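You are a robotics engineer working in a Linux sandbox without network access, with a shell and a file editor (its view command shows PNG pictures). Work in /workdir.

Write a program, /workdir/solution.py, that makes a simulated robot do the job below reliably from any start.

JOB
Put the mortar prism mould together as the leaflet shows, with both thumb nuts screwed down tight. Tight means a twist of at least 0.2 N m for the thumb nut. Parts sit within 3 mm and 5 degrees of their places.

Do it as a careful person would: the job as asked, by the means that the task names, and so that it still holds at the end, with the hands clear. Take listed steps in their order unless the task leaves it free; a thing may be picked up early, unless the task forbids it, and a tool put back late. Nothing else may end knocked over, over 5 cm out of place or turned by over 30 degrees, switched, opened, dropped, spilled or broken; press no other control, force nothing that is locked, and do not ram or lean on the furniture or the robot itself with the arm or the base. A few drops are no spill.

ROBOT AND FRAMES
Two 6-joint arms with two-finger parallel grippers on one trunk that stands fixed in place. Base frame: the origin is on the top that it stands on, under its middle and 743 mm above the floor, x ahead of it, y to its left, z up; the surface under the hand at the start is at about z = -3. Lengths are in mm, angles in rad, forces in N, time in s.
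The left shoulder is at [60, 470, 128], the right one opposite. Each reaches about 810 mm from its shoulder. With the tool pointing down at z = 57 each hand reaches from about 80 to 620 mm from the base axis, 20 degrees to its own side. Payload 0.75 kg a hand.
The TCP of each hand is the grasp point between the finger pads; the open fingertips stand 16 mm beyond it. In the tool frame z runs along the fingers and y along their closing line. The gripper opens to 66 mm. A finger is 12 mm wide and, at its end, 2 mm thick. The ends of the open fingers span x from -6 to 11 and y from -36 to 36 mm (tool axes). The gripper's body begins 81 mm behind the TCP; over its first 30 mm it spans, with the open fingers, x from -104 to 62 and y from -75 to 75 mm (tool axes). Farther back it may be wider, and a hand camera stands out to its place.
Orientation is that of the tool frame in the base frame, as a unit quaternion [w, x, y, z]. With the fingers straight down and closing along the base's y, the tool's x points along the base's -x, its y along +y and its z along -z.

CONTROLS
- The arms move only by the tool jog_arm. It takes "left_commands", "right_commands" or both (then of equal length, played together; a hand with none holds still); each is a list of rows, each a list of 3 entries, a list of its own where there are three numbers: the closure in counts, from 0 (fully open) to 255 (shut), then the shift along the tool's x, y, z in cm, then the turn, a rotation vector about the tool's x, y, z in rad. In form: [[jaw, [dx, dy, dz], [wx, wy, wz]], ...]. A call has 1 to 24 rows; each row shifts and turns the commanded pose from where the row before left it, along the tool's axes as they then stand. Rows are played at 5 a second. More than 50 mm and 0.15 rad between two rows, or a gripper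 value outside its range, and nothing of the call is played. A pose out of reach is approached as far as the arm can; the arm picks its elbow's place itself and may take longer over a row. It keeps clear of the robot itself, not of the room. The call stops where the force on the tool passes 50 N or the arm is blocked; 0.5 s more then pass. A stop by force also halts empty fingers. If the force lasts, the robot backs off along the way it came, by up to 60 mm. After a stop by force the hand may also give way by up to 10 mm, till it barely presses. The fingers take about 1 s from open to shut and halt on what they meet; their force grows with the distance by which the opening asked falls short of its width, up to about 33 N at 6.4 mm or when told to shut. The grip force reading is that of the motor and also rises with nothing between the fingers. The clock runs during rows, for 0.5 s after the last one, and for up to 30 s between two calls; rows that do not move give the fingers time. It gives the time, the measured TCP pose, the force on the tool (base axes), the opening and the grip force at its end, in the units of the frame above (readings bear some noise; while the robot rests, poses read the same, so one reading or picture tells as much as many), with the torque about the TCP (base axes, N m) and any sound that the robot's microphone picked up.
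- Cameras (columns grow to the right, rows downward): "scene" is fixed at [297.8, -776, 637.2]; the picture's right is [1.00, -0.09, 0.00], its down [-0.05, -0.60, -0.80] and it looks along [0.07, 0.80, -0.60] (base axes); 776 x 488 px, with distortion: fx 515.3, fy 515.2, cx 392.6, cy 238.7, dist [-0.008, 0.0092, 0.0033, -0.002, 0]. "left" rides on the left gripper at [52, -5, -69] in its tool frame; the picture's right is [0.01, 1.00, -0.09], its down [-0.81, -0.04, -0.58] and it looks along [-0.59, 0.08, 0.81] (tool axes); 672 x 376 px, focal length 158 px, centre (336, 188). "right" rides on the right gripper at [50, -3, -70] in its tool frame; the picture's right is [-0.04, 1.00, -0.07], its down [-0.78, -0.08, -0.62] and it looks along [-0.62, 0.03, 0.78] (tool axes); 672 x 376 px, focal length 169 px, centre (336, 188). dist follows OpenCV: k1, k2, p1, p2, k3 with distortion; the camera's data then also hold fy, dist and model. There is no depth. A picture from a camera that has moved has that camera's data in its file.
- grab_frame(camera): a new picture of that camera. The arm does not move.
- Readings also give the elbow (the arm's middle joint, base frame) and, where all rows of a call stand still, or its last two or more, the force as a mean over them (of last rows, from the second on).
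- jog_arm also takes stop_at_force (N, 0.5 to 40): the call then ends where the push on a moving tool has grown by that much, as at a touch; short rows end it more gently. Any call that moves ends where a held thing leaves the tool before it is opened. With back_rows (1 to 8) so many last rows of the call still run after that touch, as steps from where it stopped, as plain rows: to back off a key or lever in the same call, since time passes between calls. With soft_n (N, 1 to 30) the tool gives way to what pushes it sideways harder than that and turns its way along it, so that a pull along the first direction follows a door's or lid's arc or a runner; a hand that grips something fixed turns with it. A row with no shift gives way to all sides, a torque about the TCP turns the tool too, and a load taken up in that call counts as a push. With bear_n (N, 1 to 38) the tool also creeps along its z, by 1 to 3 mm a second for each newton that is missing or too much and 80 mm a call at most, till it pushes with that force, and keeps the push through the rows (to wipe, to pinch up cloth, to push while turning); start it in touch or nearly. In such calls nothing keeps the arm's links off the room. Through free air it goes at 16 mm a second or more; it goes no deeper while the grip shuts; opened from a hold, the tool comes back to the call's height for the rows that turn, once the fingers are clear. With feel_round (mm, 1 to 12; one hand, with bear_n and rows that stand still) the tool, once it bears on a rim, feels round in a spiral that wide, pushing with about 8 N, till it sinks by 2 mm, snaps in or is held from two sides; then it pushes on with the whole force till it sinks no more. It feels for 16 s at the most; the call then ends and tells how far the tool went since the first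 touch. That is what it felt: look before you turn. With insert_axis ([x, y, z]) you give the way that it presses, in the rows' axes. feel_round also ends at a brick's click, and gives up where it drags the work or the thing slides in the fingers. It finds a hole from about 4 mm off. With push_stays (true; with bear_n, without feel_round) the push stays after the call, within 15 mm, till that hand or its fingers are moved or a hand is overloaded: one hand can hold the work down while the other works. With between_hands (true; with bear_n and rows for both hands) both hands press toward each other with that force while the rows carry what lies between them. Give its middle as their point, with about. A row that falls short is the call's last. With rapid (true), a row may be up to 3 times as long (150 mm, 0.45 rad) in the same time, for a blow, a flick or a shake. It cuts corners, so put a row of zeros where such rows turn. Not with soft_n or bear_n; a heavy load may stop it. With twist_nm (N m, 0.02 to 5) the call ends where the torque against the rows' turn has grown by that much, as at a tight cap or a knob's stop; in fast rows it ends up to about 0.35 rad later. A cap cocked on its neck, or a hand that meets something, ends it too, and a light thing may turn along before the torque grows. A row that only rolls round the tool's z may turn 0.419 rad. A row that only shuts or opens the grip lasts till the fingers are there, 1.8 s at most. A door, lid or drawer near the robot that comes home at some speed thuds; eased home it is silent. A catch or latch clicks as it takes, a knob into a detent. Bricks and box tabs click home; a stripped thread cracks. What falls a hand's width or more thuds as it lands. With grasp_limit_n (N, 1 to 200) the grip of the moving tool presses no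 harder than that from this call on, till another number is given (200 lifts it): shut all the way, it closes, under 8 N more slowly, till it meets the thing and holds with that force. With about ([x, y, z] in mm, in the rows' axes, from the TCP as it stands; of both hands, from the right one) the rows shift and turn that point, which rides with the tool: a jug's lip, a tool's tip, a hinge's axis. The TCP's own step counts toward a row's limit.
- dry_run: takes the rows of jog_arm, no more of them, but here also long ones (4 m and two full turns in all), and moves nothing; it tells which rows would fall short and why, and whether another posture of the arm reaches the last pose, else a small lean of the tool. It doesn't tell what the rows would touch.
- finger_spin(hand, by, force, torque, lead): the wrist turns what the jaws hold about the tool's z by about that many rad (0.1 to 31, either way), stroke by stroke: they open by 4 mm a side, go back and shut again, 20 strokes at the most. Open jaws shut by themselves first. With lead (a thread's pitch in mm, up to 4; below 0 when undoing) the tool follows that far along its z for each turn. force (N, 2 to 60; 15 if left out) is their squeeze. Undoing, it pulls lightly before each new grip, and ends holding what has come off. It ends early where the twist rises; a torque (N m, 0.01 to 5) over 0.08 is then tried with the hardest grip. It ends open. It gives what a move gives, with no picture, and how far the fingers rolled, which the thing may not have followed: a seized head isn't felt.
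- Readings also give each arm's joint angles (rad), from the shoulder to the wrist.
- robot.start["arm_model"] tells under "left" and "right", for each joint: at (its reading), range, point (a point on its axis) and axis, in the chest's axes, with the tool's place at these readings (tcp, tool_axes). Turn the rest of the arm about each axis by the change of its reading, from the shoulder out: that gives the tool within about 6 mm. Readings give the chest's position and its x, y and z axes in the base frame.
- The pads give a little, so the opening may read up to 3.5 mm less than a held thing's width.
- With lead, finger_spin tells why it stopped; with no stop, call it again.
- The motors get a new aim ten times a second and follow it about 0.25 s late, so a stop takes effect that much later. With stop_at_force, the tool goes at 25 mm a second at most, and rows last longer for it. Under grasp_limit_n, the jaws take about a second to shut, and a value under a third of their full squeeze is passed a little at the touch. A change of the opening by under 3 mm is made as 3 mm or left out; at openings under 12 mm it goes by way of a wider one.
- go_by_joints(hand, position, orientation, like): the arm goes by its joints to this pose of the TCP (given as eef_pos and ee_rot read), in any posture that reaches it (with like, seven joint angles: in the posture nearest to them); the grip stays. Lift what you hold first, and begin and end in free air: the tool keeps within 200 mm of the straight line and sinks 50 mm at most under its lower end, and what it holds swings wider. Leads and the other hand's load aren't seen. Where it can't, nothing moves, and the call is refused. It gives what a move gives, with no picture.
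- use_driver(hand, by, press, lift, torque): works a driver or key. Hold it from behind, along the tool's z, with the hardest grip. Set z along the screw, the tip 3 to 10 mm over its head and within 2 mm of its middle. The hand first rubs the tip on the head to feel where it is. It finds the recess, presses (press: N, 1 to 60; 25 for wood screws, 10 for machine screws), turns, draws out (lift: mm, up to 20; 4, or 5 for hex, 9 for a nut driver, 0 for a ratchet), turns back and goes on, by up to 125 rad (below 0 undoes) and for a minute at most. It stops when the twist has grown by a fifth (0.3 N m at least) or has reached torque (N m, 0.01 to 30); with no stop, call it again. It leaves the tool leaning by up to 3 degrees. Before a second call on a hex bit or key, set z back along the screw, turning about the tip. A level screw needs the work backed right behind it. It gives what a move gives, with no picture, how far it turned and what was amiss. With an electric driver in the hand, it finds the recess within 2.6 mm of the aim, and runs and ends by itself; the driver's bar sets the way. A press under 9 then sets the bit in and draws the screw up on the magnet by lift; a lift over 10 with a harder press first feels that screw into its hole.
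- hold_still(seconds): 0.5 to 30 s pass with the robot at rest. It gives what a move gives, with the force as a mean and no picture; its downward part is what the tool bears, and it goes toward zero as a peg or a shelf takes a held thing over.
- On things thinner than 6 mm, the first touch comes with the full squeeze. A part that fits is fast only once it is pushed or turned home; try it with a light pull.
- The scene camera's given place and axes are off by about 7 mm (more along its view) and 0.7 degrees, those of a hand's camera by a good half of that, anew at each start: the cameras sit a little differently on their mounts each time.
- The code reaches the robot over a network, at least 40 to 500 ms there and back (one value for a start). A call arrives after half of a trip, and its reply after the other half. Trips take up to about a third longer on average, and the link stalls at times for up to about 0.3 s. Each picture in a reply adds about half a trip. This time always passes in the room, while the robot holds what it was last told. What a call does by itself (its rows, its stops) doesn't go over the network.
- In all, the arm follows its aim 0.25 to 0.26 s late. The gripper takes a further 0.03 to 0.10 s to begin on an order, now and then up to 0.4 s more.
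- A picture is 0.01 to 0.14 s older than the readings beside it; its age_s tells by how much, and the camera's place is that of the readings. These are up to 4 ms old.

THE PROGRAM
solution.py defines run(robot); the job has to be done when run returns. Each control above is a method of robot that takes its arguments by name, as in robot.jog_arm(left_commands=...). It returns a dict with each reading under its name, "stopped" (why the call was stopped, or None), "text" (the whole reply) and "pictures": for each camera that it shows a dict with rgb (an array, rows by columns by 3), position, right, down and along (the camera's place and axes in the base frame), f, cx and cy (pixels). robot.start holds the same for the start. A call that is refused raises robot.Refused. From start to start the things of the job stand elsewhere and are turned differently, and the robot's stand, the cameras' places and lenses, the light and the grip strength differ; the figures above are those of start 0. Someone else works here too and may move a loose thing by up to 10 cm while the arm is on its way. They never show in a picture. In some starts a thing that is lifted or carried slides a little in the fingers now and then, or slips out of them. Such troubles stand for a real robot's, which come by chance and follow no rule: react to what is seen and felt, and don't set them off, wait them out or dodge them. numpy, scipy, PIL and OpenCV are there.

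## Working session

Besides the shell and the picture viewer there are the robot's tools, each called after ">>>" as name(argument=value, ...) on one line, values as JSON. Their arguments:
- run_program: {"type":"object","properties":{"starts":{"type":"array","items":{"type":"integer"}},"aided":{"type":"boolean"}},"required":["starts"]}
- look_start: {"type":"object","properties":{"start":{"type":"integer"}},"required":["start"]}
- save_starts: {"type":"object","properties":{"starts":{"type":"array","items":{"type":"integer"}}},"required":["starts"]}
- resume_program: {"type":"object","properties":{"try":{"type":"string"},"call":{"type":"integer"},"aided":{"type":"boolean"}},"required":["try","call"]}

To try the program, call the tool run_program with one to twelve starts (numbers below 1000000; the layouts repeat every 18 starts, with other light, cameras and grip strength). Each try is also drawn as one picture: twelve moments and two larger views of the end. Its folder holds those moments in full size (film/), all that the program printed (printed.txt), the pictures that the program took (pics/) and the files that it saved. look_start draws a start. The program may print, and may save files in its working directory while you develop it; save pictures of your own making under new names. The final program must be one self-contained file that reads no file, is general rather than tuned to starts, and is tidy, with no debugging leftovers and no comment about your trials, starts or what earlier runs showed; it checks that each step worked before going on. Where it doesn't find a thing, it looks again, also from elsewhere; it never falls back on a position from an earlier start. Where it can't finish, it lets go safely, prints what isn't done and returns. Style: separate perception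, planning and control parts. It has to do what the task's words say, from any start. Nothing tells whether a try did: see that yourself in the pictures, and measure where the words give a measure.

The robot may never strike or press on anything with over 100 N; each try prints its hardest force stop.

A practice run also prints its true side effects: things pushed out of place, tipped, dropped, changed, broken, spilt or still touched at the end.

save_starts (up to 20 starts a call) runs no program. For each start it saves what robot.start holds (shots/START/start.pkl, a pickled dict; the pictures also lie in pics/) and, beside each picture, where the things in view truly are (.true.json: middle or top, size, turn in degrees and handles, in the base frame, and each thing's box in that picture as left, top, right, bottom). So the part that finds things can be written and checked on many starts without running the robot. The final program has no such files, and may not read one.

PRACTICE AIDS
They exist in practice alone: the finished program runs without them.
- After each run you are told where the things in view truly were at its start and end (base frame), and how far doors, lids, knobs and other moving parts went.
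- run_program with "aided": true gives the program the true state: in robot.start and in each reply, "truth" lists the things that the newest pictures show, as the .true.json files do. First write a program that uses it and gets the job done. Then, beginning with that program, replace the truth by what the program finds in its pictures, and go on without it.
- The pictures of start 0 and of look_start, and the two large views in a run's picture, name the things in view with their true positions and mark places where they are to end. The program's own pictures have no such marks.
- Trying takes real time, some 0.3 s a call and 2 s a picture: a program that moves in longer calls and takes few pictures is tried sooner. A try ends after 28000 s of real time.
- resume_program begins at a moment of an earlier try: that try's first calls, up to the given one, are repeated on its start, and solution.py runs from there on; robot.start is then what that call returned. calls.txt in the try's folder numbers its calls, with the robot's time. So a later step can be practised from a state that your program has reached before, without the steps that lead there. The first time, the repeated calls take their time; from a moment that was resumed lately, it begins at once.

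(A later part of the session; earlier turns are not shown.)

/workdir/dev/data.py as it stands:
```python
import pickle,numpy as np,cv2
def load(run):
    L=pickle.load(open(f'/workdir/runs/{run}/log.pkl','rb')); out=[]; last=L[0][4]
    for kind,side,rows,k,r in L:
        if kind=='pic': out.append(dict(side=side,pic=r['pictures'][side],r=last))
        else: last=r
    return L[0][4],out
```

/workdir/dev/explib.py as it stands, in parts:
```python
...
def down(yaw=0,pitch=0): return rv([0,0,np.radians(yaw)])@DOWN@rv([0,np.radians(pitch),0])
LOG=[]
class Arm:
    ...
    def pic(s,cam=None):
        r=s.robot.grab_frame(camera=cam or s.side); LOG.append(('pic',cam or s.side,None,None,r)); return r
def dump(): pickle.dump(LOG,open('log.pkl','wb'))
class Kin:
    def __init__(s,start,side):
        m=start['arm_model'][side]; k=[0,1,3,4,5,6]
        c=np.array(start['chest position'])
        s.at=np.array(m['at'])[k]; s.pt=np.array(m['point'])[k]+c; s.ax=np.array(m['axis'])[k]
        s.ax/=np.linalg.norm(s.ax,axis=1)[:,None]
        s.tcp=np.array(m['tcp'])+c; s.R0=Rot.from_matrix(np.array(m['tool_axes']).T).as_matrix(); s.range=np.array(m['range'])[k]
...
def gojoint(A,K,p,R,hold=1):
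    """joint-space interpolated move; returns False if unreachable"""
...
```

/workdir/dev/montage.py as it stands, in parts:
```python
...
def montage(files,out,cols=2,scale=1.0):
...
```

View /workdir/view/z.png

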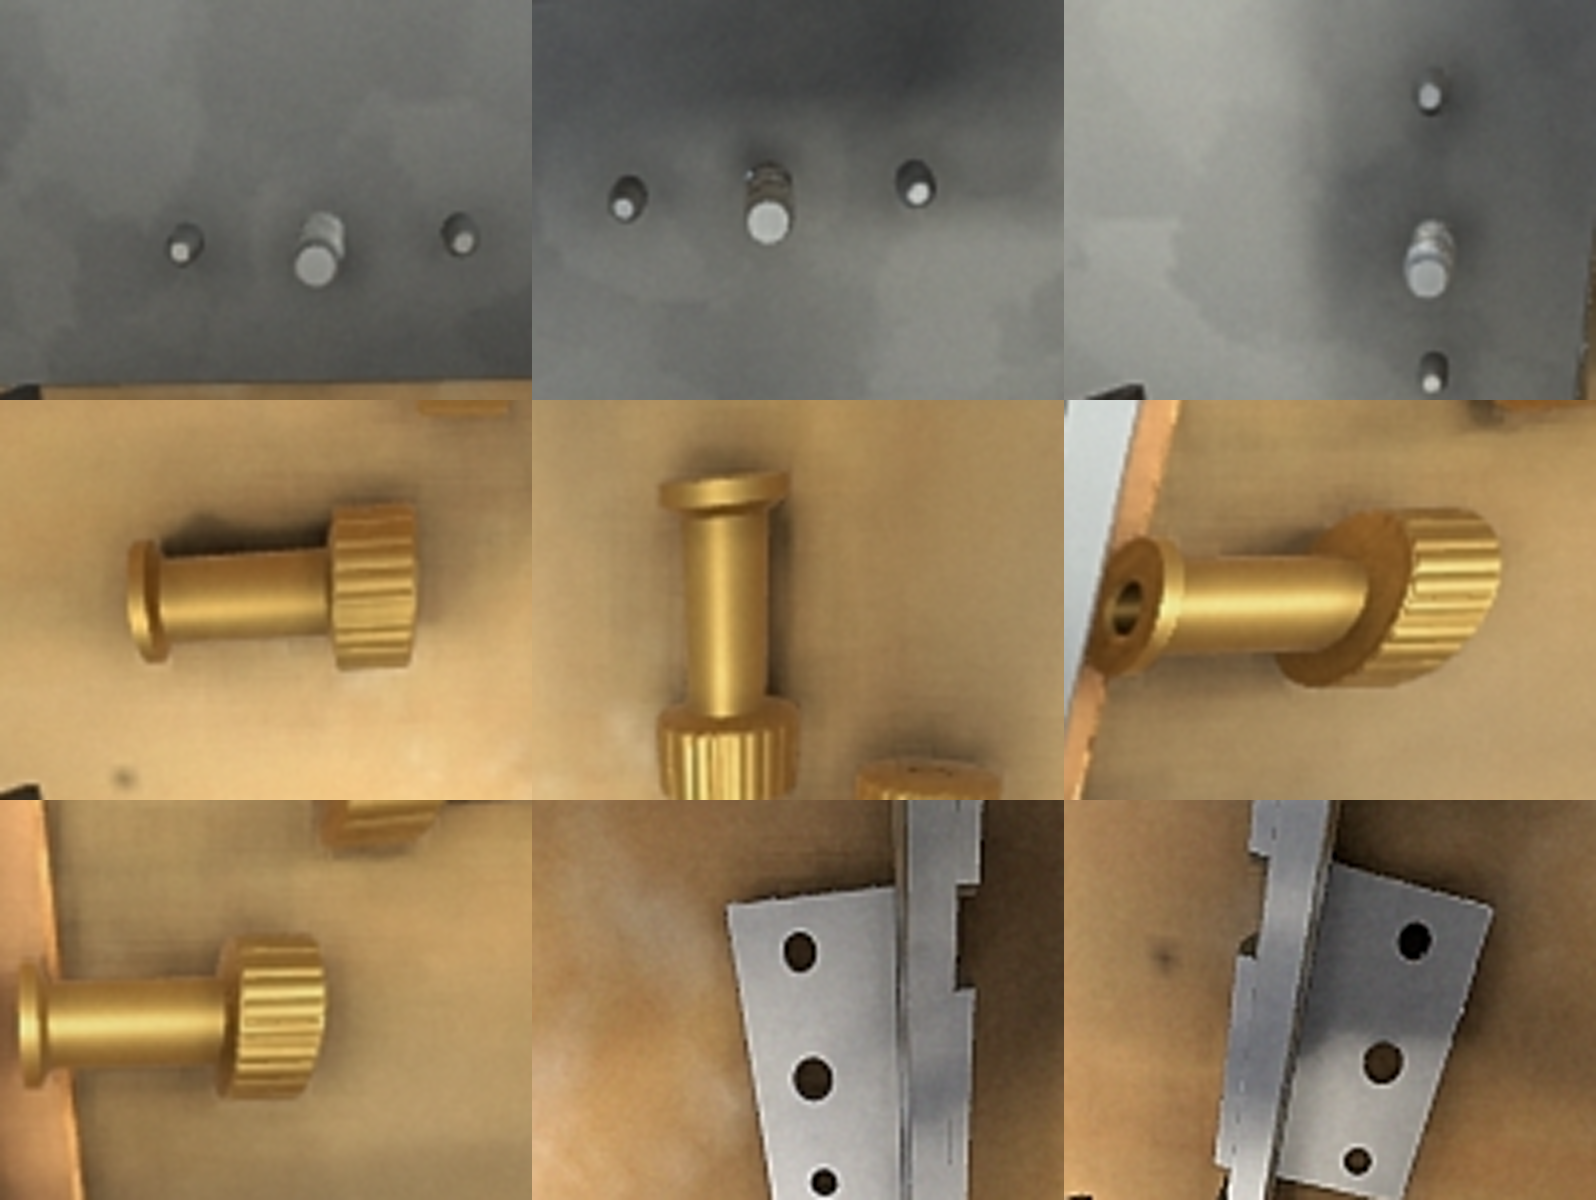

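```bash
cd /workdir && cat > dev/vis0.py <<'E'
import numpy as np, cv2
from scipy.spatial.transform import Rotation as Rot
def rv(v): return cv2.Rodrigues(np.asarray(v,float))[0]
def vr(R): return Rot.from_matrix(R).as_rotvec()
def pose(R=np.eye(3),p=(0,0,0)):
    T=np.eye(4);T[:3,:3]=R;T[:3,3]=p;return T
def inv(T): return pose(T[:3,:3].T,-T[:3,:3].T@T[:3,3])
def app(T,P): return np.asarray(P)@T[:3,:3].T+T[:3,3]
def twist(x): return pose(rv(x[3:6]),x[:3])
def campose(pic): return pose(Rot.from_matrix(np.array([pic['right'],pic['down'],pic['along']]).T).as_matrix(),pic['position'])
class Shape:
    def __init__(s): s.P=[];s.D=[];s.boxes=[];s.cyls=[];s.sil=[]
    def line(s,a,b,n):
        a,b=np.array(a,float),np.array(b,float);t=(np.arange(n)+1)/(n+1)
        s.P+=list(a+t[:,None]*(b-a)); s.D+=[(b-a)/np.linalg.norm(b-a)]*n
    def circle(s,x,y,z,r,n):
        a=(np.arange(n)+.5)*2*np.pi/n
        s.P+=list(np.c_[x+r*np.cos(a),y+r*np.sin(a),z+0*a]); s.D+=list(np.c_[-np.sin(a),np.cos(a),0*a])
    def box(s,lo,hi,n):
        s.boxes.append((lo,hi))
        for k in range(3):
            i,j=(k+1)%3,(k+2)%3
            for u in(lo[i],hi[i]):
                for v in(lo[j],hi[j]):
                    a=np.zeros(3);a[i]=u;a[j]=v;b=a.copy();a[k]=lo[k];b[k]=hi[k]
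                    if n[k]: s.line(a,b,n[k])
    def edges(s,eye):
        P=list(s.P);D=list(s.D)
        for x,y,r,z0,z1,n in s.sil:
            d=eye[:2]-[x,y];L=np.linalg.norm(d);a=np.arctan2(d[1],d[0]);b=np.arccos(min(1,r/L))
            for sg in(-1,1):
                for z in z0+(z1-z0)*(np.arange(n)+1)/(n+1): P.append([x+r*np.cos(a+sg*b),y+r*np.sin(a+sg*b),z]);D.append([0,0,1])
        return np.array(P),np.array(D)
    def hides(s,P,eye,m=-0.03):
        d=eye-P; d[abs(d)<1e-9]=1e-9; hid=np.zeros(len(P),bool)
        for lo,hi in s.boxes:
            a=(np.array(lo)-m-P)/d;b=(np.array(hi)+m-P)/d
            hid|=np.maximum(np.minimum(a,b).max(1),0)<np.minimum(np.maximum(a,b).min(1),1)
        for x,y,r,z0,z1 in s.cyls:
            o=P[:,:2]-[x,y];A=(d[:,:2]**2).sum(1);B=(o*d[:,:2]).sum(1);C=(o**2).sum(1)-(r+m)**2
            q=B*B-A*C;w=np.sqrt(np.maximum(q,0));a=(z0-m-P[:,2])/d[:,2];b=(z1+m-P[:,2])/d[:,2]
            hid|=(q>0)&(np.maximum(np.maximum((-B-w)/A,np.minimum(a,b)),0)<np.minimum(np.minimum((-B+w)/A,np.maximum(a,b)),1))
        return hid
BASE=dict(L=140,W=95,T=12,sx=111,sr=4,sh=20,py=23,pr=3,ph=9,ptr=1.7)
def base(L,W,T,sx,sr,sh,py,pr,ph,ptr):
    s=Shape(); s.box((-L,-W,-T),(L,W,0),(60,40,0))
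    for e in(-1,1):
        s.circle(e*sx,0,sh,sr,12); s.cyls.append((e*sx,0,sr,0,sh))
        for y in(-py,py): s.circle(e*sx,y,ph,ptr,8)
    return s
PLATE=dict(W=86,H=40,xo=-17,xi=-29,xg=-26,xf=16,fw=33,ft=6,r0=4.6,r1=3.5,py=23,g0=25,g1=75,gw=6)
def plate(W,H,xo,xi,xg,xf,fw,ft,r0,r1,py,g0,g1,gw):
    s=Shape(); s.boxes+=[((xg,-W,0),(xo,W,H)),((xo-1,-fw,0),(xf,fw,ft))]
    ys=[-W]+[g+e*gw for g in(-g1,-g0,g0,g1) for e in(-1,1)]+[W]
    for i in range(9):
        if i%2==0: s.boxes.append(((xi,ys[i],0),(xo,ys[i+1],H)))
        for z in(0,H): s.line((xg if i%2 else xi,ys[i],z),(xg if i%2 else xi,ys[i+1],z),[1,3,10,3,10,3,10,3,1][i])
    for y in ys[1:-1]: s.line((xi,y,H),(xg,y,H),1); s.line((xi,y,0),(xi,y,H),6)
    for e in(-1,1):
        for z in(0,H): s.line((xi,e*W,z),(xo,e*W,z),3)
        for x in(xi,xo): s.line((x,e*W,0),(x,e*W,H),8)
        s.line((xo,e*fw,0),(xo,e*W,0),10)
        for z in(0,ft): s.line((xo,e*fw,z),(xf,e*fw,z),10)
        s.circle(0,e*py,ft,r1,12)
    s.circle(0,0,ft,r0,14); s.line((xo,-W,H),(xo,W,H),40); s.line((xo,-fw,ft),(xo,fw,ft),14)
    for z in(0,ft): s.line((xf,-fw,z),(xf,fw,z),18)
    return s
DIV=dict(L=82.5,T=5,H=40)
def div(L,T,H):
    s=Shape(); s.box((-L,-T,0),(L,T,H),(40,3,8)); return s
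NUT=dict(H=51.5,rh=13.5,zh=37.5,rs=8,rf=11,zf=4)
def nut(H,rh,zh,rs,rf,zf):
    s=Shape()
    for r,z0,z1,n in((rh,zh,H,5),(rs,zf,zh,10),(rf,0,zf,1)):
        s.cyls.append((0,0,r,z0,z1)); s.sil.append((0,0,r,z0,z1,n))
        if n!=10: s.circle(0,0,z0,r,30); s.circle(0,0,z1,r,30)
    return s
class View:
    def __init__(s,pic,mask=None):
        s.rgb=pic['rgb'];s.f=pic['f'];s.c=np.array([pic['cx'],pic['cy']])-.5;s.T=campose(pic)
        s.im=cv2.GaussianBlur(s.rgb.astype(np.float32),(0,0),.6); s.h,s.w=s.rgb.shape[:2]
        s.ok=np.ones((s.h,s.w),bool) if mask is None else ~mask
        s.ok[:3]=s.ok[-3:]=False; s.ok[:,:3]=s.ok[:,-3:]=False
    def proj(s,C): return C[...,:2]/np.maximum(C[...,2:],1)*s.f+s.c
    def inside(s,u):
        i=np.clip(np.round(u),0,[s.w-1,s.h-1]).astype(int); return s.ok[i[...,1],i[...,0]]
    def sample(s,u):
        sh=u.shape[:-1]; m=u.reshape(sh[0],-1,2).astype(np.float32)
        return cv2.remap(s.im,m,None,cv2.INTER_CUBIC,borderMode=cv2.BORDER_REPLICATE).reshape(*sh,3)
    def visible(s,sh,X):
        eye=inv(X)[:3,3];P,D=sh.edges(eye);C=app(X,P);u=s.proj(C);t=s.proj(app(X,P+.1*D))-u
        t/=np.linalg.norm(t,axis=1)[:,None]+1e-12
        k=np.nonzero(~sh.hides(P,eye)&s.inside(u)&(C[:,2]>20))[0]
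        return k,P[k],u[k],t[k]
    def search(s,u,t,reach):
        n=t[:,::-1]*[1,-1];o=np.arange(-reach-1,reach+1.01,.5)
        pr=s.sample(u[:,None,None]+o[None,:,None,None]*n[:,None,None]+np.array([-.8,0,.8])[None,None,:,None]*t[:,None,None]).mean(2)
        g=np.linalg.norm(pr[:,2:]-pr[:,:-2],axis=2);o=o[2:-2];a,b,c=g[:,:-2],g[:,1:-1],g[:,2:]
        sc=np.where((b>=a)&(b>c),b/(b+15),0)*np.exp(-.5*(o/(.6*reach))**2);j=sc.argmax(1);i=np.arange(len(u))
        a,b,c=a[i,j],b[i,j],c[i,j];d=o[j]+.25*(a-c)/np.minimum(a-2*b+c,-1e-6)
        w=np.where(sc[i,j]>0,b*b/(b*b+100),0)
        return u+np.where(w>0,d,0)[:,None]*n,n,w
    def coarse(s,items,deg=8):
        U=[];Tn=[]
        ok=s.ok
        for sh,X in items:
            k,P,u,t=s.visible(sh,X);U.append(app(X,P));Tn.append(t)
        C=np.vstack(U);t=np.vstack(Tn);n=t[:,::-1]*[1,-1]
        im=cv2.GaussianBlur(s.im,(0,0),.8);gx=cv2.Sobel(im,-1,1,0)/8;gy=cv2.Sobel(im,-1,0,1)/8
        xx,yy,xy=(gx*gx).sum(2),(gy*gy).sum(2),(gx*gy).sum(2);m=xx+yy+30
        F=np.dstack([(xx-yy)/m,2*xy/m])*s.ok[...,None];F=cv2.GaussianBlur(F,(0,0),1);e=np.c_[n[:,0]**2-n[:,1]**2,2*n[:,0]*n[:,1]]
        g=np.radians(np.arange(-deg,deg+.1,.8));best=(-1,)
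        for rz in np.radians(np.arange(-deg,deg+.1,1.6)):
            W=np.array([(a,b,rz) for a in g for b in g]);Rs=Rot.from_rotvec(W).as_matrix()
            for dz in(-10,0,10):
                i=np.clip(np.round(s.proj(np.einsum('kij,nj->kni',Rs,C+dz*s.T[2,:3]))),0,[s.w-1,s.h-1]).astype(int)
                sc=(F[i[...,1],i[...,0]]*e).sum(2).mean(1);j=sc.argmax()
                if sc[j]>best[0]:best=(sc[j],pose(Rs[j])@pose(p=dz*s.T[2,:3]))
        return best
    def fit(s,items,reaches=(8,6,5,4,3,3,2,2,1.5,1.5)):
        G=np.eye(4)
        for reach in reaches:
            Cs=[];M=[];N=[];Wt=[]
            for sh,X in items:
                k,P,u,t=s.visible(sh,G@X)
                if len(k)==0: continue
                m,n,w=s.search(u,t,reach);Cs.append(app(X,P));M.append(m);N.append(n);Wt.append(w)
            C0,m,n,w=map(np.concatenate,(Cs,M,N,Wt))
            for it in range(3):
                C=app(G,C0);r=((s.proj(C)-m)*n).sum(1);ww=w/(1+(r/(.25*reach))**2)**2
                g=np.c_[n,-(n*C[:,:2]).sum(1)/C[:,2]]*s.f/C[:,2:];J=np.c_[g,np.cross(C,g)]
                H=(J*ww[:,None]).T@J;G=twist(-np.linalg.solve(H+np.diag([.01]*3+[100]*3),J.T@(ww*r)))@G
        return G,(w*(abs(r)<.7)).mean(),np.sqrt((ww*r*r).sum()/ww.sum()),H
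    def draw(s,items,z=2):
        im=cv2.resize(s.rgb[:,:,::-1],None,fx=z,fy=z,interpolation=cv2.INTER_CUBIC)
        for sh,X in items:
            for u in s.visible(sh,X)[2]: cv2.circle(im,tuple((((u+.5)*z-.5)*16).round().astype(int)),12,(0,255,0),-1,cv2.LINE_AA,4)
        return im
E
cat > dev/fit0.py <<'E'
import sys; sys.path.insert(0,'/workdir/dev')
from data import *; from montage import montage; from vis0 import *
np.set_printoptions(suppress=True,linewidth=200,precision=2)
def scaled(d,s): return {k:v*s for k,v in d.items()}
def truthposes(T,s):
    out=[]
    for t in T:
        R=rv([0,0,np.radians(t['yaw'])]);c=np.array(t['centre'])
        if t['name']=='mould base': out.append(('base',pose(R,c+[0,0,-4*s])))
        if t['name']=='end plate': out.append(('plate',pose(R,c+R@[6.5*s,0,-20*s])))
        if t['name']=='mould divider': out.append(('div',pose(R,c+[0,0,-20*s])))
    return out
def masks(P):
    M={}
    for side in('left','right'):
        A=np.array([p['pic']['rgb'] for p in P if p['side']==side and p['r'][side+'_gripper_width']>65]).astype(np.float32)
        m=(A.max(3).max(0)<110)|(A.mean(3).std(0)<13)
        m=cv2.morphologyEx(m.astype(np.uint8),cv2.MORPH_OPEN,np.ones((3,3)))>0
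        M[side]=cv2.dilate(np.maximum.accumulate(m,0).astype(np.uint8),np.ones((7,7)))>0
    return M
if __name__=='__main__':
  for run in sys.argv[1:]:
    st,P=load(run);s=[t for t in st['truth'] if t['name']=='mould base'][0]['size'][0]/280
    O=truthposes(st['truth'],s);M=masks(P)
    SH=dict(base=base(**scaled(BASE,s)),plate=plate(**scaled(PLATE,s)),div=div(**scaled(DIV,s)))
    res=[];ims=[]
    for i,p in enumerate(P):
        if p['r'][p['side']+'_gripper_width']<65: continue
        v=View(p['pic'],M[p['side']]);tcp=np.array(p['r'][p['side']+'_eef_pos'])
        for j,(k,T) in enumerate(O):
            l=app(inv(T),tcp)
            if (k=='base' and abs(l[0])<150 and abs(l[1])<60) or (k!='base' and np.hypot(*l[:2])<25):
                X=inv(v.T)@T;X=v.coarse([(SH[k],X)])[1]@X;G,q,rms,H=v.fit([(SH[k],X)]);X=G@X
                E=T@inv(X); print(i,p['side'],k,'q %.2f rms %.2f'%(q,rms),E[:3,3]-v.T[:3,3],np.degrees(vr(E[:3,:3]@v.T[:3,:3].T)))
                res.append((i,j,k,X,q,H));ims.append(v.draw([(SH[k],X)])[:450,200:1100])
    pickle.dump(res,open(f'/workdir/dev/fit_{run}.pkl','wb'))
    montage([ims[k] for k in (1,7,9,-1,-5,-10)],'/workdir/view/z.png',2,.9)
E
python3 dev/fit0.py 005_start18
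```

```text
7 left base q 0.84 rms 0.12 [-1.5   4.62 -3.65] [-2.29  1.82  0.12]
8 left base q 0.81 rms 0.16 [ 0.34  1.44 -2.29] [-1.85  1.99  0.12]
9 left base q 0.75 rms 0.14 [ 1.21  3.38 -0.44] [-2.03  1.82  0.05]
10 left base q 0.84 rms 0.13 [1.53 5.85 1.32] [-2.12  1.74  0.01]
11 left base q 0.78 rms 0.15 [5.35 2.4  3.5 ] [-1.42  2.83  0.31]
12 left base q 0.73 rms 0.16 [0.35 2.89 1.96] [-1.86  1.3   0.05]
13 left base q 0.76 rms 0.14 [3.23 2.67 1.12] [-1.44  1.97  0.43]
14 left base q 0.77 rms 0.17 [2.82 2.1  0.04] [-1.49  1.37  0.2 ]
15 left base q 0.78 rms 0.12 [ 3.81  0.42 -1.55] [-1.62  1.38  0.02]
16 left base q 0.55 rms 0.17 [ 1.96  0.93 -3.35] [-1.99  1.71 -0.45]
17 left base q 0.65 rms 0.17 [  0.09   3.02 -14.07] [-4.59  1.52  0.36]
18 left base q 0.73 rms 0.15 [ 0.36  2.48 -2.75] [-2.03  1.83  0.29]
19 left base q 0.71 rms 0.15 [-1.33  2.82 -2.74] [-1.74  2.37  0.98]
20 left base q 0.75 rms 0.11 [ 2.41 -3.34 -1.92] [-0.3   2.95  0.45]
21 left base q 0.68 rms 0.17 [ 1.86 -0.08  4.79] [-0.18  2.4   0.85]
22 left base q 0.84 rms 0.12 [ 1.16  1.44 -0.42] [-1.71  2.11  0.79]
23 left base q 0.77 rms 0.15 [1.55 1.98 1.3 ] [-1.62  2.    0.92]
24 left base q 0.86 rms 0.10 [0.27 3.79 1.91] [-1.75  1.88  0.95]
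25 left base q 0.66 rms 0.13 [0.53 1.61 1.82] [-1.37  2.28  1.07]
40 left div q 0.86 rms 0.19 [44.94  0.36  3.82] [-0.72  9.67  1.58]
41 left div q 0.82 rms 0.11 [9.38 2.15 2.28] [-2.15  2.96  1.24]
42 left div q 0.82 rms 0.12 [6.42 0.83 1.36] [-1.97  2.85  1.17]
43 left div q 0.84 rms 0.11 [4.92 1.6  3.87] [-2.21  2.22  1.3 ]
44 left div q 0.89 rms 0.18 [24.23  2.38 19.22] [-2.5  11.31  1.31]
45 left div q 0.66 rms 0.16 [  1.24 -11.2   14.71] [1.51 4.33 2.19]
46 left div q 0.55 rms 0.14 [5.98 3.13 2.35] [-2.29  2.79  2.03]
54 right base q 0.64 rms 0.19 [ 0.23 -7.24  1.33] [0.09 2.12 4.95]
55 right base q 0.77 rms 0.11 [ 2.57  3.2  -4.27] [-3.99  1.2   4.35]
56 right base q 0.70 rms 0.20 [ 5.81 -9.26 -4.95] [-0.18  0.06  5.04]
57 right base q 0.66 rms 0.17 [ 0.97  4.3  -8.02] [-2.99 -2.16  5.73]
58 right base q 0.75 rms 0.13 [ 5.1   3.32 -2.06] [-0.09  0.55  4.53]
59 right base q 0.53 rms 0.20 [ -2.43  -1.45 -10.82] [0.87 0.88 4.61]
60 right base q 0.53 rms 0.17 [-7.88 -1.45 -9.14] [-0.25  0.63  4.54]
61 right plate q 0.70 rms 0.17 [-5.   -7.57 -0.29] [0.4  0.26 4.4 ]
62 right plate q 0.68 rms 0.17 [  7.05 -13.96   2.35] [2.16 2.35 4.41]
63 right plate q 0.64 rms 0.22 [11.06 -9.21  0.88] [1.53 2.07 4.25]
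64 right plate q 0.63 rms 0.19 [12.12 -3.13 -1.71] [1.25 1.81 4.89]
65 right plate q 0.55 rms 0.20 [ 2.2  -0.63 -1.95] [ 2.15 -0.65  4.17]
66 right plate q 0.63 rms 0.20 [-2.81  0.73 -1.39] [ 2.44 -0.44  4.45]
67 right plate q 0.66 rms 0.22 [-2.09 -1.13 -3.7 ] [1.86 1.89 4.06]
68 right plate q 0.71 rms 0.20 [-3.6  -2.78 -1.23] [-0.53  0.55  3.47]
69 right plate q 0.65 rms 0.19 [-0.55 -6.82 -1.67] [ 0.45 -0.4   3.76]
70 right plate q 0.68 rms 0.18 [24.15 -8.43  5.13] [2.05 7.1  3.3 ]
71 right plate q 0.62 rms 0.17 [ 4.66  2.94 -0.94] [-0.09 -0.51  3.5 ]
72 right plate q 0.66 rms 0.18 [ 1.2  12.84  5.96] [-2.28 -0.11  3.44]
73 right plate q 0.74 rms 0.19 [-0.54  3.61 -2.9 ] [1.94 0.7  3.44]
74 right plate q 0.62 rms 0.18 [-2.55  2.88 -1.67] [1.06 1.78 3.16]
```

View /workdir/view/z.png

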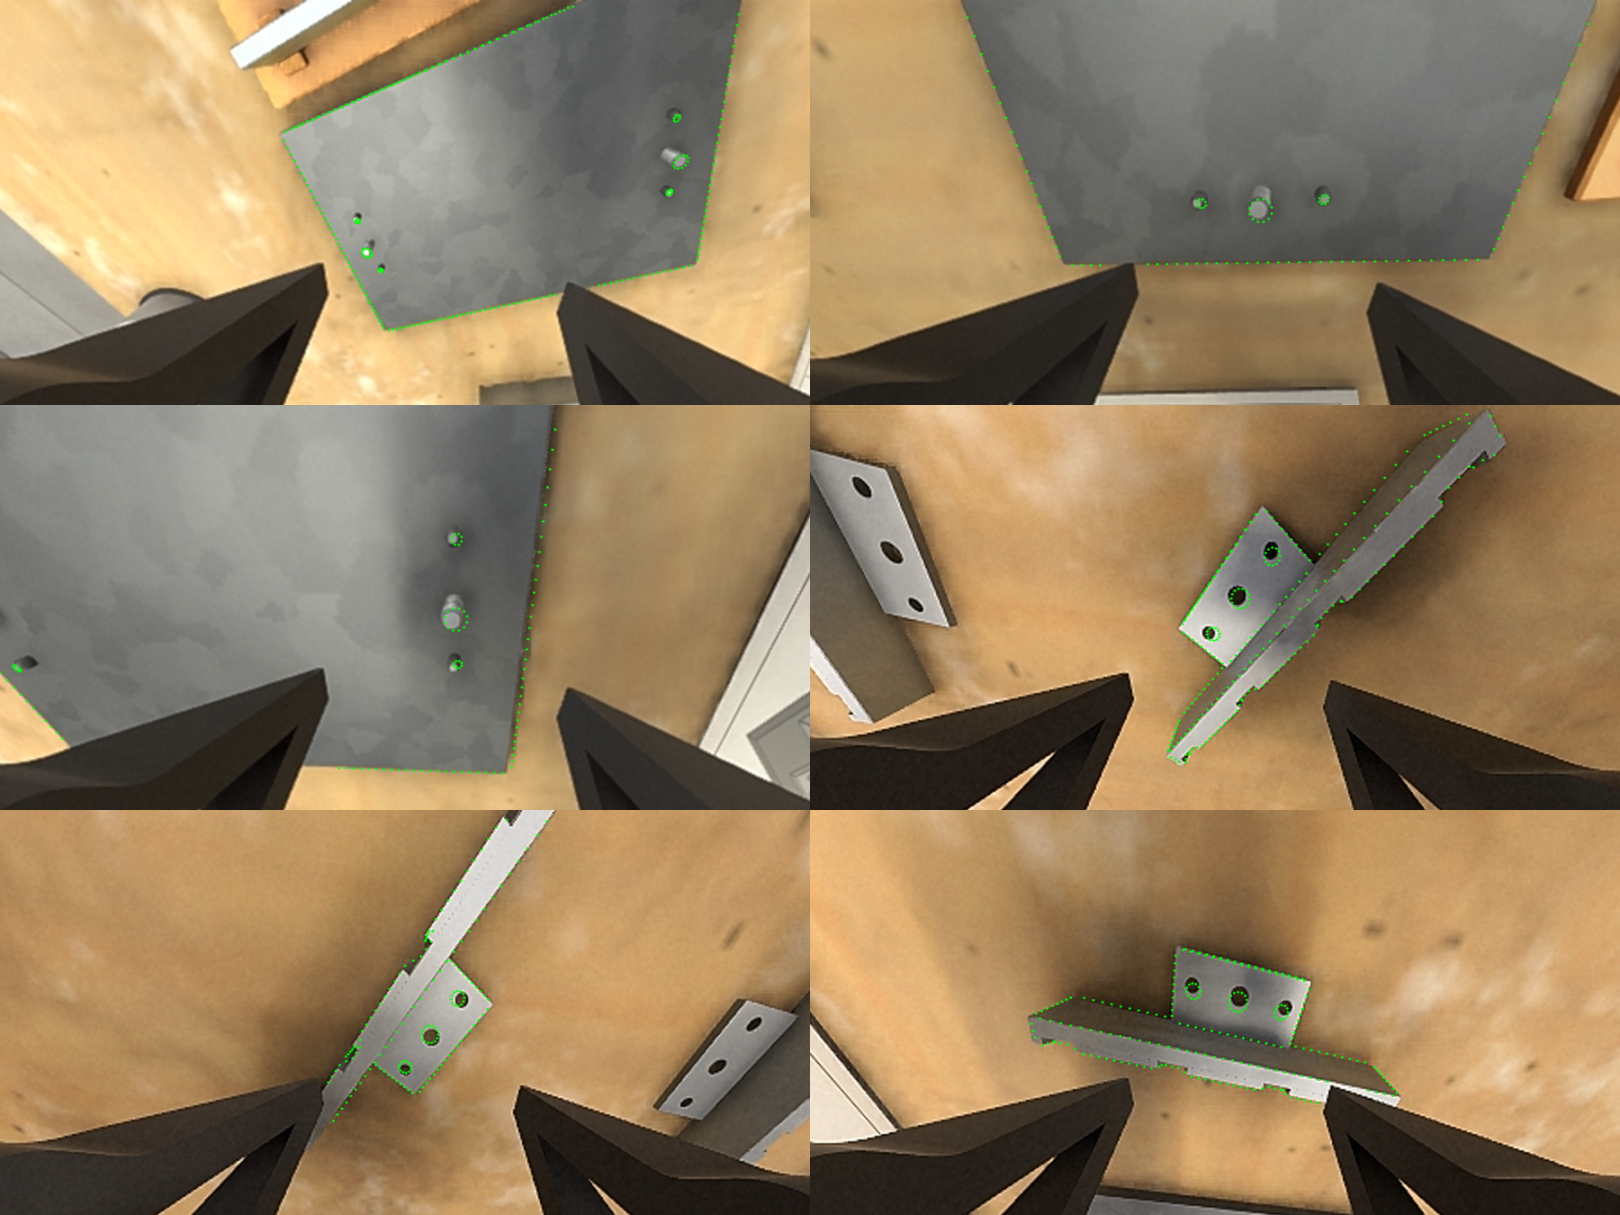

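```bash
cd /workdir && python3 dev/fit0.py 005_start9 005_start7 >/dev/null; cat > dev/dims.py <<'E'
from fit0 import *
def bundle(fn,D,s,views,Xs,fixed,reaches=(4,3,3,2.5,2,2,2,1.5,1.5,1.5,1.5),cam=False):
    D=dict(D);keys=[k for k in D if k not in fixed];nk=len(keys)+3
    for reach in reaches:
        sh=fn(**scaled(D,s));shs=[fn(**scaled({**D,k:D[k]+.01},s)) for k in keys]
        S=np.eye(nk)*.5;b=np.zeros(nk);st=[];qs=[]
        if not cam: S[-3:,-3:]=np.eye(3)*1e9
        for v,X in zip(views,Xs):
            k,P,u,t=v.visible(sh,X);m,n,w=v.search(u,t,reach);C=app(X,P);r=((u-m)*n).sum(1);ww=w/(1+(r/(.4*reach))**2)**2
            g=np.c_[n,-(n*C[:,:2]).sum(1)/C[:,2]]*v.f/C[:,2:];J=np.c_[g,np.cross(C,g)];eye=inv(X)[:3,3]
            K=np.array([(((s2.edges(eye)[0][k]-P)/.01)@X[:3,:3].T*g).sum(1) for s2 in shs]).T
            K=np.c_[K,n,(n*C[:,:2]).sum(1)/C[:,2]]
            Hi=np.linalg.inv((J*ww[:,None]).T@J+np.diag([.01]*3+[100]*3));B=(J*ww[:,None]).T@K;a=J.T@(ww*r)
            S+=(K*ww[:,None]).T@K-B.T@Hi@B;b+=K.T@(ww*r)-B.T@Hi@a;st.append((Hi,B,a));qs.append((w*(abs(r)<.7)).mean())
        d=-np.linalg.solve(S,b)
        for k,x in zip(keys,d):D[k]+=x
        for v in views: v.c=v.c+d[-3:-1];v.f+=d[-1]
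        Xs=[twist(-Hi@(a+B@d))@X for X,(Hi,B,a) in zip(Xs,st)]
    print(len(views),'q %.2f'%np.mean(qs),', '.join(f'{k}={v:.2f}' for k,v in D.items()),views[0].c,round(views[0].f,1))
    return D,Xs
if __name__=='__main__':
  for kind,fn,D,fixed in(('base',base,BASE,['W']),('plate',plate,PLATE,['W']),('div',div,DIV,['L'])):
    for run in ['005_start18','005_start9','005_start7']:
        st,P=load(run);s=[t for t in st['truth'] if t['name']=='mould base'][0]['size'][0]/280;M=masks(P)
        res=[r for r in pickle.load(open(f'/workdir/dev/fit_{run}.pkl','rb')) if r[2]==kind and r[4]>.5]
        V=[View(P[r[0]]['pic'],M[P[r[0]]['side']]) for r in res]
        D2,Xs=bundle(fn,D,s,V,[r[3] for r in res],fixed)
        sh=fn(**scaled(D2,s));Xs=[v.fit([(sh,X)])[0]@X for v,X in zip(V,Xs)]
        D2,Xs=bundle(fn,D2,s,V,Xs,fixed)
        if kind!='div': bundle(fn,D2,s,V,Xs,fixed,cam=True)
E
cd dev; python3 dims.py
```

```text
26 q 0.81 L=139.98, W=95.00, T=12.30, sx=111.70, sr=2.99, sh=18.32, py=24.15, pr=3.00, ph=8.04, ptr=1.49 [335.5 187.5] 191.0
26 q 0.84 L=139.83, W=95.00, T=12.04, sx=111.68, sr=2.99, sh=18.25, py=24.15, pr=3.00, ph=8.00, ptr=1.47 [335.5 187.5] 191.0
26 q 0.84 L=139.89, W=95.00, T=14.37, sx=111.66, sr=2.98, sh=18.16, py=24.16, pr=3.00, ph=7.93, ptr=1.48 [335.47 185.98] 188.6
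24 q 0.77 L=140.61, W=95.00, T=9.90, sx=112.18, sr=3.00, sh=19.05, py=24.09, pr=3.00, ph=8.85, ptr=1.44 [335.5 187.5] 162.7
24 q 0.81 L=140.56, W=95.00, T=9.05, sx=112.15, sr=2.95, sh=19.15, py=24.09, pr=3.00, ph=8.79, ptr=1.44 [335.5 187.5] 162.7
24 q 0.81 L=140.53, W=95.00, T=8.49, sx=112.12, sr=2.95, sh=19.22, py=24.09, pr=3.00, ph=8.77, ptr=1.44 [335.09 187.28] 162.2
29 q 0.78 L=140.29, W=95.00, T=0.34, sx=111.93, sr=2.97, sh=18.34, py=24.17, pr=3.00, ph=8.10, ptr=1.49 [335.5 187.5] 167.1
29 q 0.80 L=140.32, W=95.00, T=0.38, sx=111.96, sr=2.99, sh=18.30, py=24.19, pr=3.00, ph=8.02, ptr=1.50 [335.5 187.5] 167.1
29 q 0.80 L=140.36, W=95.00, T=0.35, sx=112.02, sr=2.99, sh=18.33, py=24.19, pr=3.00, ph=8.00, ptr=1.50 [334.86 188.26] 168.4
14 q 0.90 W=86.00, H=40.37, xo=-20.09, xi=-31.01, xg=-27.64, xf=13.91, fw=33.29, ft=4.32, r0=4.50, r1=3.35, py=24.34, g0=24.82, g1=74.91, gw=6.07 [335.5 187.5] 154.2
14 q 0.90 W=86.00, H=40.10, xo=-20.05, xi=-30.95, xg=-27.58, xf=13.90, fw=33.25, ft=4.23, r0=4.50, r1=3.35, py=24.31, g0=24.52, g1=75.13, gw=6.27 [335.5 187.5] 154.2
14 q 0.90 W=86.00, H=40.29, xo=-20.04, xi=-30.93, xg=-27.57, xf=13.90, fw=33.25, ft=4.22, r0=4.50, r1=3.35, py=24.32, g0=24.51, g1=75.31, gw=6.39 [335.64 188.25] 154.6
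14 q 0.90 W=86.00, H=39.30, xo=-20.20, xi=-31.17, xg=-27.83, xf=13.82, fw=32.83, ft=5.41, r0=4.47, r1=3.36, py=24.04, g0=24.95, g1=74.52, gw=5.59 [335.5 187.5] 171.4
14 q 0.91 W=86.00, H=39.26, xo=-20.20, xi=-31.17, xg=-27.83, xf=13.83, fw=32.83, ft=5.36, r0=4.47, r1=3.36, py=24.05, g0=24.89, g1=74.24, gw=5.31 [335.5 187.5] 171.4
14 q 0.91 W=86.00, H=39.21, xo=-20.22, xi=-31.20, xg=-27.85, xf=13.83, fw=32.85, ft=5.40, r0=4.48, r1=3.36, py=24.05, g0=24.89, g1=74.25, gw=5.32 [335.53 186.77] 171.2
10 q 0.87 W=86.00, H=38.21, xo=-19.85, xi=-30.93, xg=-27.59, xf=13.96, fw=33.27, ft=3.20, r0=4.10, r1=2.89, py=24.11, g0=25.08, g1=75.23, gw=6.53 [335.5 187.5] 179.9
10 q 0.87 W=86.00, H=38.22, xo=-19.85, xi=-30.93, xg=-27.58, xf=13.96, fw=33.27, ft=3.22, r0=4.10, r1=2.89, py=24.11, g0=25.07, g1=75.24, gw=6.53 [335.5 187.5] 179.9
10 q 0.87 W=86.00, H=38.83, xo=-19.95, xi=-31.04, xg=-27.69, xf=14.03, fw=33.39, ft=3.25, r0=4.12, r1=2.90, py=24.21, g0=25.08, g1=75.20, gw=6.51 [334.49 187.5 ] 178.7
7 q 0.79 L=82.50, T=4.76, H=40.09 [335.5 187.5] 191.0
7 q 0.83 L=82.50, T=4.56, H=40.65 [335.5 187.5] 191.0
7 q 0.81 L=82.50, T=4.91, H=40.45 [335.5 187.5] 162.7
7 q 0.83 L=82.50, T=4.78, H=40.62 [335.5 187.5] 162.7
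7 q 0.87 L=82.50, T=4.90, H=39.13 [335.5 187.5] 167.1
7 q 0.88 L=82.50, T=4.84, H=39.95 [335.5 187.5] 167.1
```

```bash
cd /workdir && cat dev/explib.py > solution.py; cat >> solution.py <<'E'
def run(robot):
    np.set_printoptions(suppress=True,linewidth=200)
    Arm.show=lambda s:s.r['stopped'] and print(s.r['stopped'])
    LOG.append(('start',None,None,None,robot.start))
    T=robot.start['truth']; get=lambda n:[t for t in T if t['name']==n]
    A,K=Arm(robot,'right'),Kin(robot.start,'right')
    t=min(get('end plate'),key=lambda t:abs(t['centre'][0]-370)+abs(t['centre'][1]+330))
    c=np.array(t['centre']);a=np.radians(t['yaw']);ex=np.array([np.cos(a),np.sin(a),0]);wall=c-17*ex;z=t['foot_top_z'][1]
    for yaw in (t['yaw']+90,t['yaw']-90):
        x=down(yaw)[:,0]
        if not gojoint(A,K,wall+[0,0,100],down(yaw)): continue
        for off,dz,pitch,side in ((-20,10,0,0),(-20,0,-20,0),(-40,0,-35,0),(-40,0,-35,-15),(-40,5,-35,12),(-70,0,-35,0),(0,0,-35,-12)):
            if gojoint(A,K,wall*[1,1,0]+[0,0,z+dz]+off*x+side*ex,down(yaw,pitch)): A.pic()
        gojoint(A,K,wall+[0,0,100],down(yaw))
    dump()
E
```

```text
(no output)
```

>>> run_program(starts=[18,7,3], aided=true)

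```text
start 18: the program ran to its end; ended at 36 s after 32 calls; force stops 0; side effects: none; picture: runs/006_start18/film.png
truly, at the start (base frame, mm): mould base middle [349.0, 54.0, 13.0], turned -178.0 degrees; end plate middle [373.0, -175.0, 16.0], turned -91.0 degrees; end plate middle [384.0, -351.0, 16.0], turned 61.0 degrees; mould divider middle [294.0, 315.0, 25.0], turned 5.0 degrees; mould divider middle [298.0, 271.0, 25.0], turned 5.0 degrees; mould divider middle [301.0, 228.0, 25.0], turned 5.0 degrees; mould divider middle [305.0, 184.0, 25.0], turned 5.0 degrees; thumb nut middle [250.0, 405.0, 10.0], turned 94.0 degrees; thumb nut middle [290.0, 358.0, 14.0], turned 90.0 degrees; leaflet middle [689.0, -99.0, 140.0], turned -84.0 degrees
truly, at the end (base frame, mm): mould base middle [349.0, 54.0, 13.0], turned -178.0 degrees; end plate middle [373.0, -175.0, 16.0], turned -91.0 degrees; end plate middle [305.0, -359.0, 19.0], turned 71.0 degrees; mould divider middle [294.0, 315.0, 25.0], turned 5.0 degrees; mould divider middle [298.0, 271.0, 25.0], turned 5.0 degrees; mould divider middle [301.0, 228.0, 25.0], turned 5.0 degrees; mould divider middle [305.0, 184.0, 25.0], turned 5.0 degrees; thumb nut middle [250.0, 405.0, 10.0], turned 94.0 degrees; thumb nut middle [290.0, 358.0, 14.0], turned 90.0 degrees; leaflet middle [689.0, -99.0, 140.0], turned -84.0 degrees

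start 7: the program ran to its end; ended at 31 s after 32 calls; force stops 0; side effects: none; picture: runs/006_start7/film.png
truly, at the start (base frame, mm): mould base middle [344.0, -39.0, 14.0], turned -38.0 degrees; end plate middle [366.0, -302.0, 17.0], turned -105.0 degrees; end plate middle [205.0, -437.0, 17.0], turned 178.0 degrees; mould divider middle [229.0, 271.0, 26.0], turned 5.0 degrees; mould divider middle [228.0, 228.0, 26.0], turned 5.0 degrees; mould divider middle [232.0, 184.0, 26.0], turned 5.0 degrees; mould divider middle [236.0, 140.0, 26.0], turned 5.0 degrees; thumb nut middle [384.0, 297.0, 16.0], turned -21.0 degrees; thumb nut middle [251.0, 340.0, 11.0], turned 34.0 degrees; leaflet middle [643.0, -139.0, 127.0], turned -87.0 degrees
truly, at the end (base frame, mm): mould base middle [344.0, -39.0, 14.0], turned -38.0 degrees; end plate middle [372.0, -222.0, 17.0], turned -107.0 degrees; end plate middle [205.0, -437.0, 17.0], turned 178.0 degrees; mould divider middle [229.0, 271.0, 26.0], turned 5.0 degrees; mould divider middle [228.0, 228.0, 26.0], turned 5.0 degrees; mould divider middle [232.0, 184.0, 26.0], turned 5.0 degrees; mould divider middle [236.0, 140.0, 26.0], turned 5.0 degrees; thumb nut middle [384.0, 297.0, 16.0], turned -21.0 degrees; thumb nut middle [251.0, 340.0, 11.0], turned 34.0 degrees; leaflet middle [643.0, -139.0, 127.0], turned -87.0 degrees

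start 3: the program ran to its end; ended at 32 s after 32 calls; force stops 0; side effects: none; picture: runs/006_start3/film.png
truly, at the start (base frame, mm): mould base middle [370.0, 0.0, 17.0], turned 169.0 degrees; end plate middle [352.0, -238.0, 21.0], turned -96.0 degrees; end plate middle [347.0, -408.0, 21.0], turned 132.0 degrees; mould divider middle [313.0, 348.0, 30.0], turned 3.0 degrees; mould divider middle [315.0, 300.0, 30.0], turned 3.0 degrees; mould divider middle [318.0, 252.0, 30.0], turned 3.0 degrees; mould divider middle [320.0, 203.0, 30.0], turned 3.0 degrees; thumb nut middle [502.0, 275.0, 18.0], turned -27.0 degrees; thumb nut middle [539.0, 382.0, 13.0], turned -109.0 degrees; leaflet middle [689.0, 110.0, 129.0], turned -82.0 degrees
truly, at the end (base frame, mm): mould base middle [370.0, 0.0, 17.0], turned 169.0 degrees; end plate middle [352.0, -238.0, 21.0], turned -96.0 degrees; end plate middle [347.0, -408.0, 21.0], turned 132.0 degrees; mould divider middle [313.0, 348.0, 30.0], turned 3.0 degrees; mould divider middle [315.0, 300.0, 30.0], turned 3.0 degrees; mould divider middle [318.0, 252.0, 30.0], turned 3.0 degrees; mould divider middle [320.0, 203.0, 30.0], turned 3.0 degrees; thumb nut middle [502.0, 275.0, 18.0], turned -27.0 degrees; thumb nut middle [539.0, 382.0, 13.0], turned -109.0 degrees; leaflet middle [689.0, 110.0, 129.0], turned -82.0 degrees
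```

```bash
cd /workdir && python3 - <<'E'
import sys; sys.path.insert(0,'dev')
from data import *; from montage import montage
ims=[]
for r in ['006_start18','006_start7','006_start3']:
    st,P=load(r)
    for i in (2,3,4): ims.append(P[i]['pic']['rgb'][0:170,230:450,::-1].copy())
montage(ims,'view/z.png',3,2.4)
E
```

```text
(no output)
```

View /workdir/view/z.png

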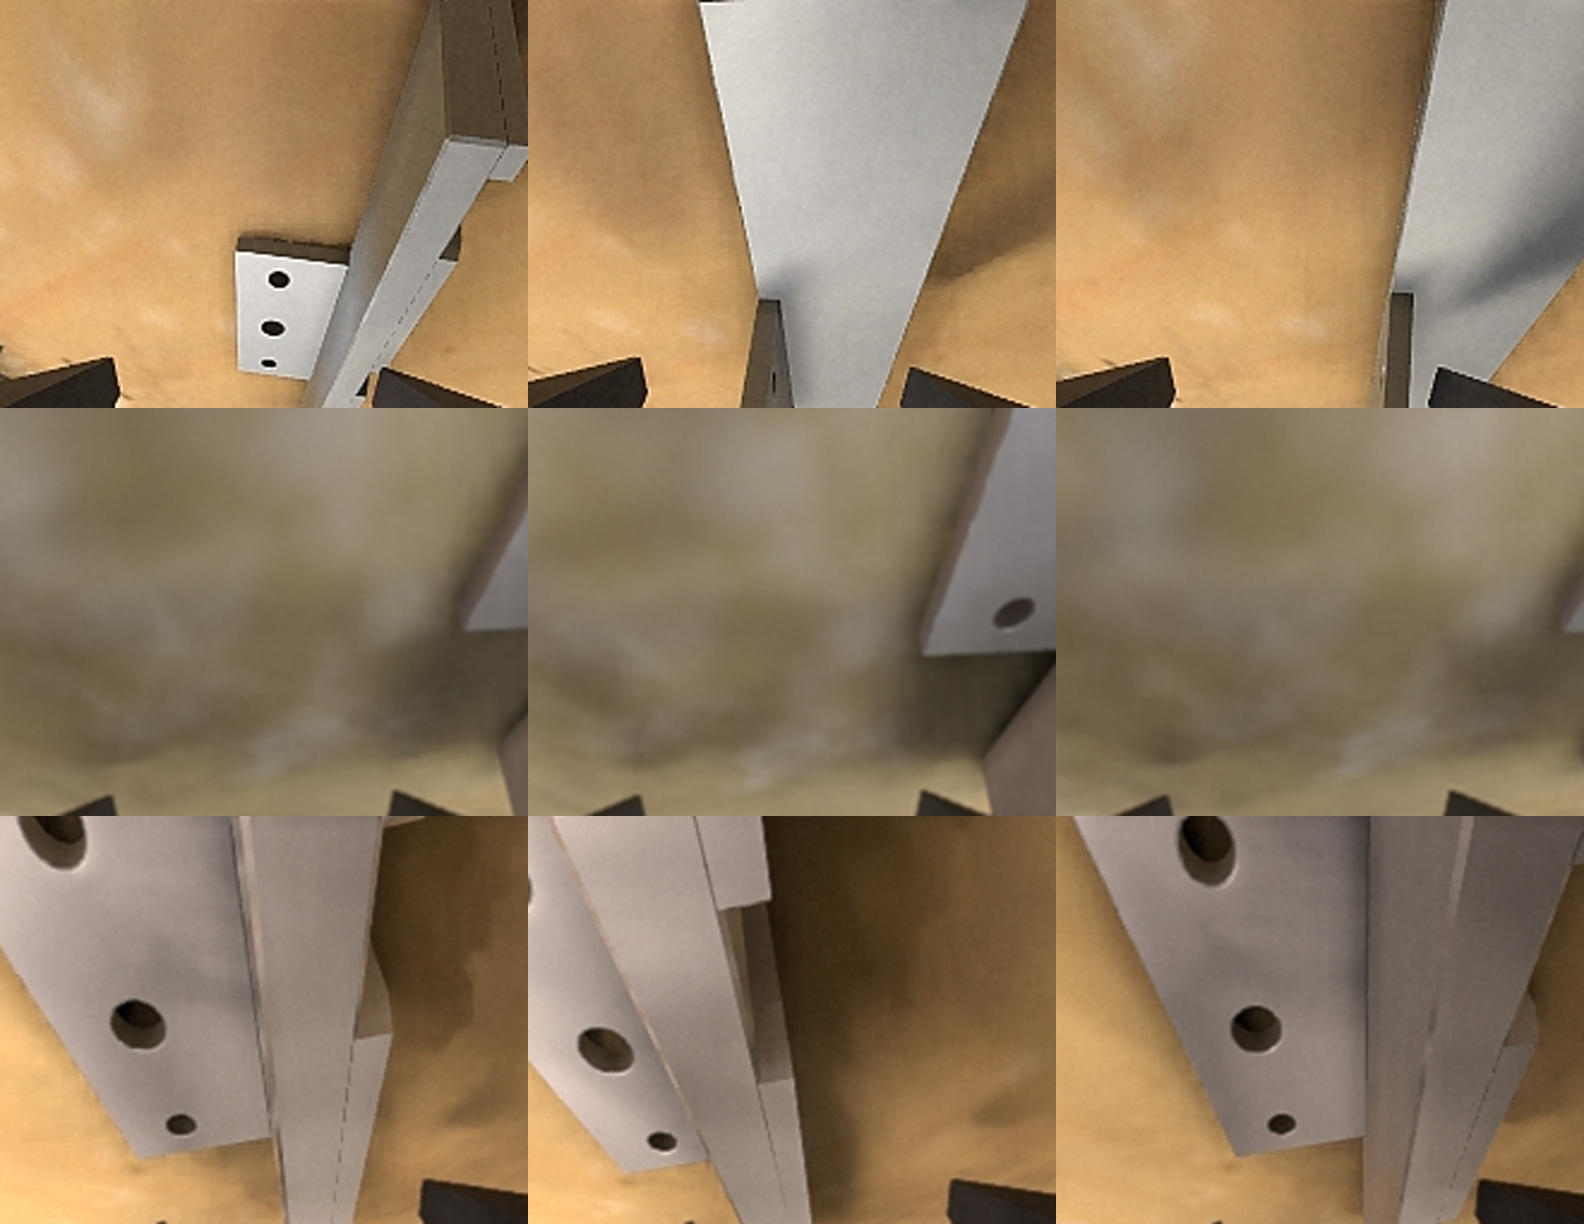

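```bash
cd /workdir/dev && cat > rect.py <<'E'
from fit0 import *
PLATE.update(H=40,xo=-20,xi=-31,xg=-27.6,xf=14,fw=33,ft=5,r0=4.4,r1=3.3,py=24,g0=25,g1=75,gw=6.6)
ims=[]
for run in ['005_start18','005_start9','005_start7']:
    st,P=load(run);s=[t for t in st['truth'] if t['name']=='mould base'][0]['size'][0]/280;M=masks(P)
    res=[r for r in pickle.load(open(f'/workdir/dev/fit_{run}.pkl','rb')) if r[2]=='plate']
    res.sort(key=lambda r:inv(r[3])[0,3])
    for r in res[:2]:
        v=View(P[r[0]]['pic'],M['right']);sh=plate(**scaled(PLATE,s));X=v.fit([(sh,r[3])])[0]@r[3]
        y,z=np.meshgrid(np.arange(-90,90,.125),np.arange(50,20,-.125))
        u=v.proj(app(X,np.dstack([y*0-31,y,z])*s)).astype(np.float32)
        im=cv2.remap(v.rgb[:,:,::-1],u,None,cv2.INTER_CUBIC)
        im=cv2.normalize(im,None,0,255,cv2.NORM_MINMAX)
        for yy in (-80,-70,-30,-20,20,30,70,80):
            for zz in(40,35,30,25): cv2.circle(im,(int((yy+90)*8),(50-zz)*8),1,(0,255,0),-1)
        ims.append(im)
montage(ims,'../view/z.png',1,1)
E
python3 rect.py
```

```text
(no output)
```

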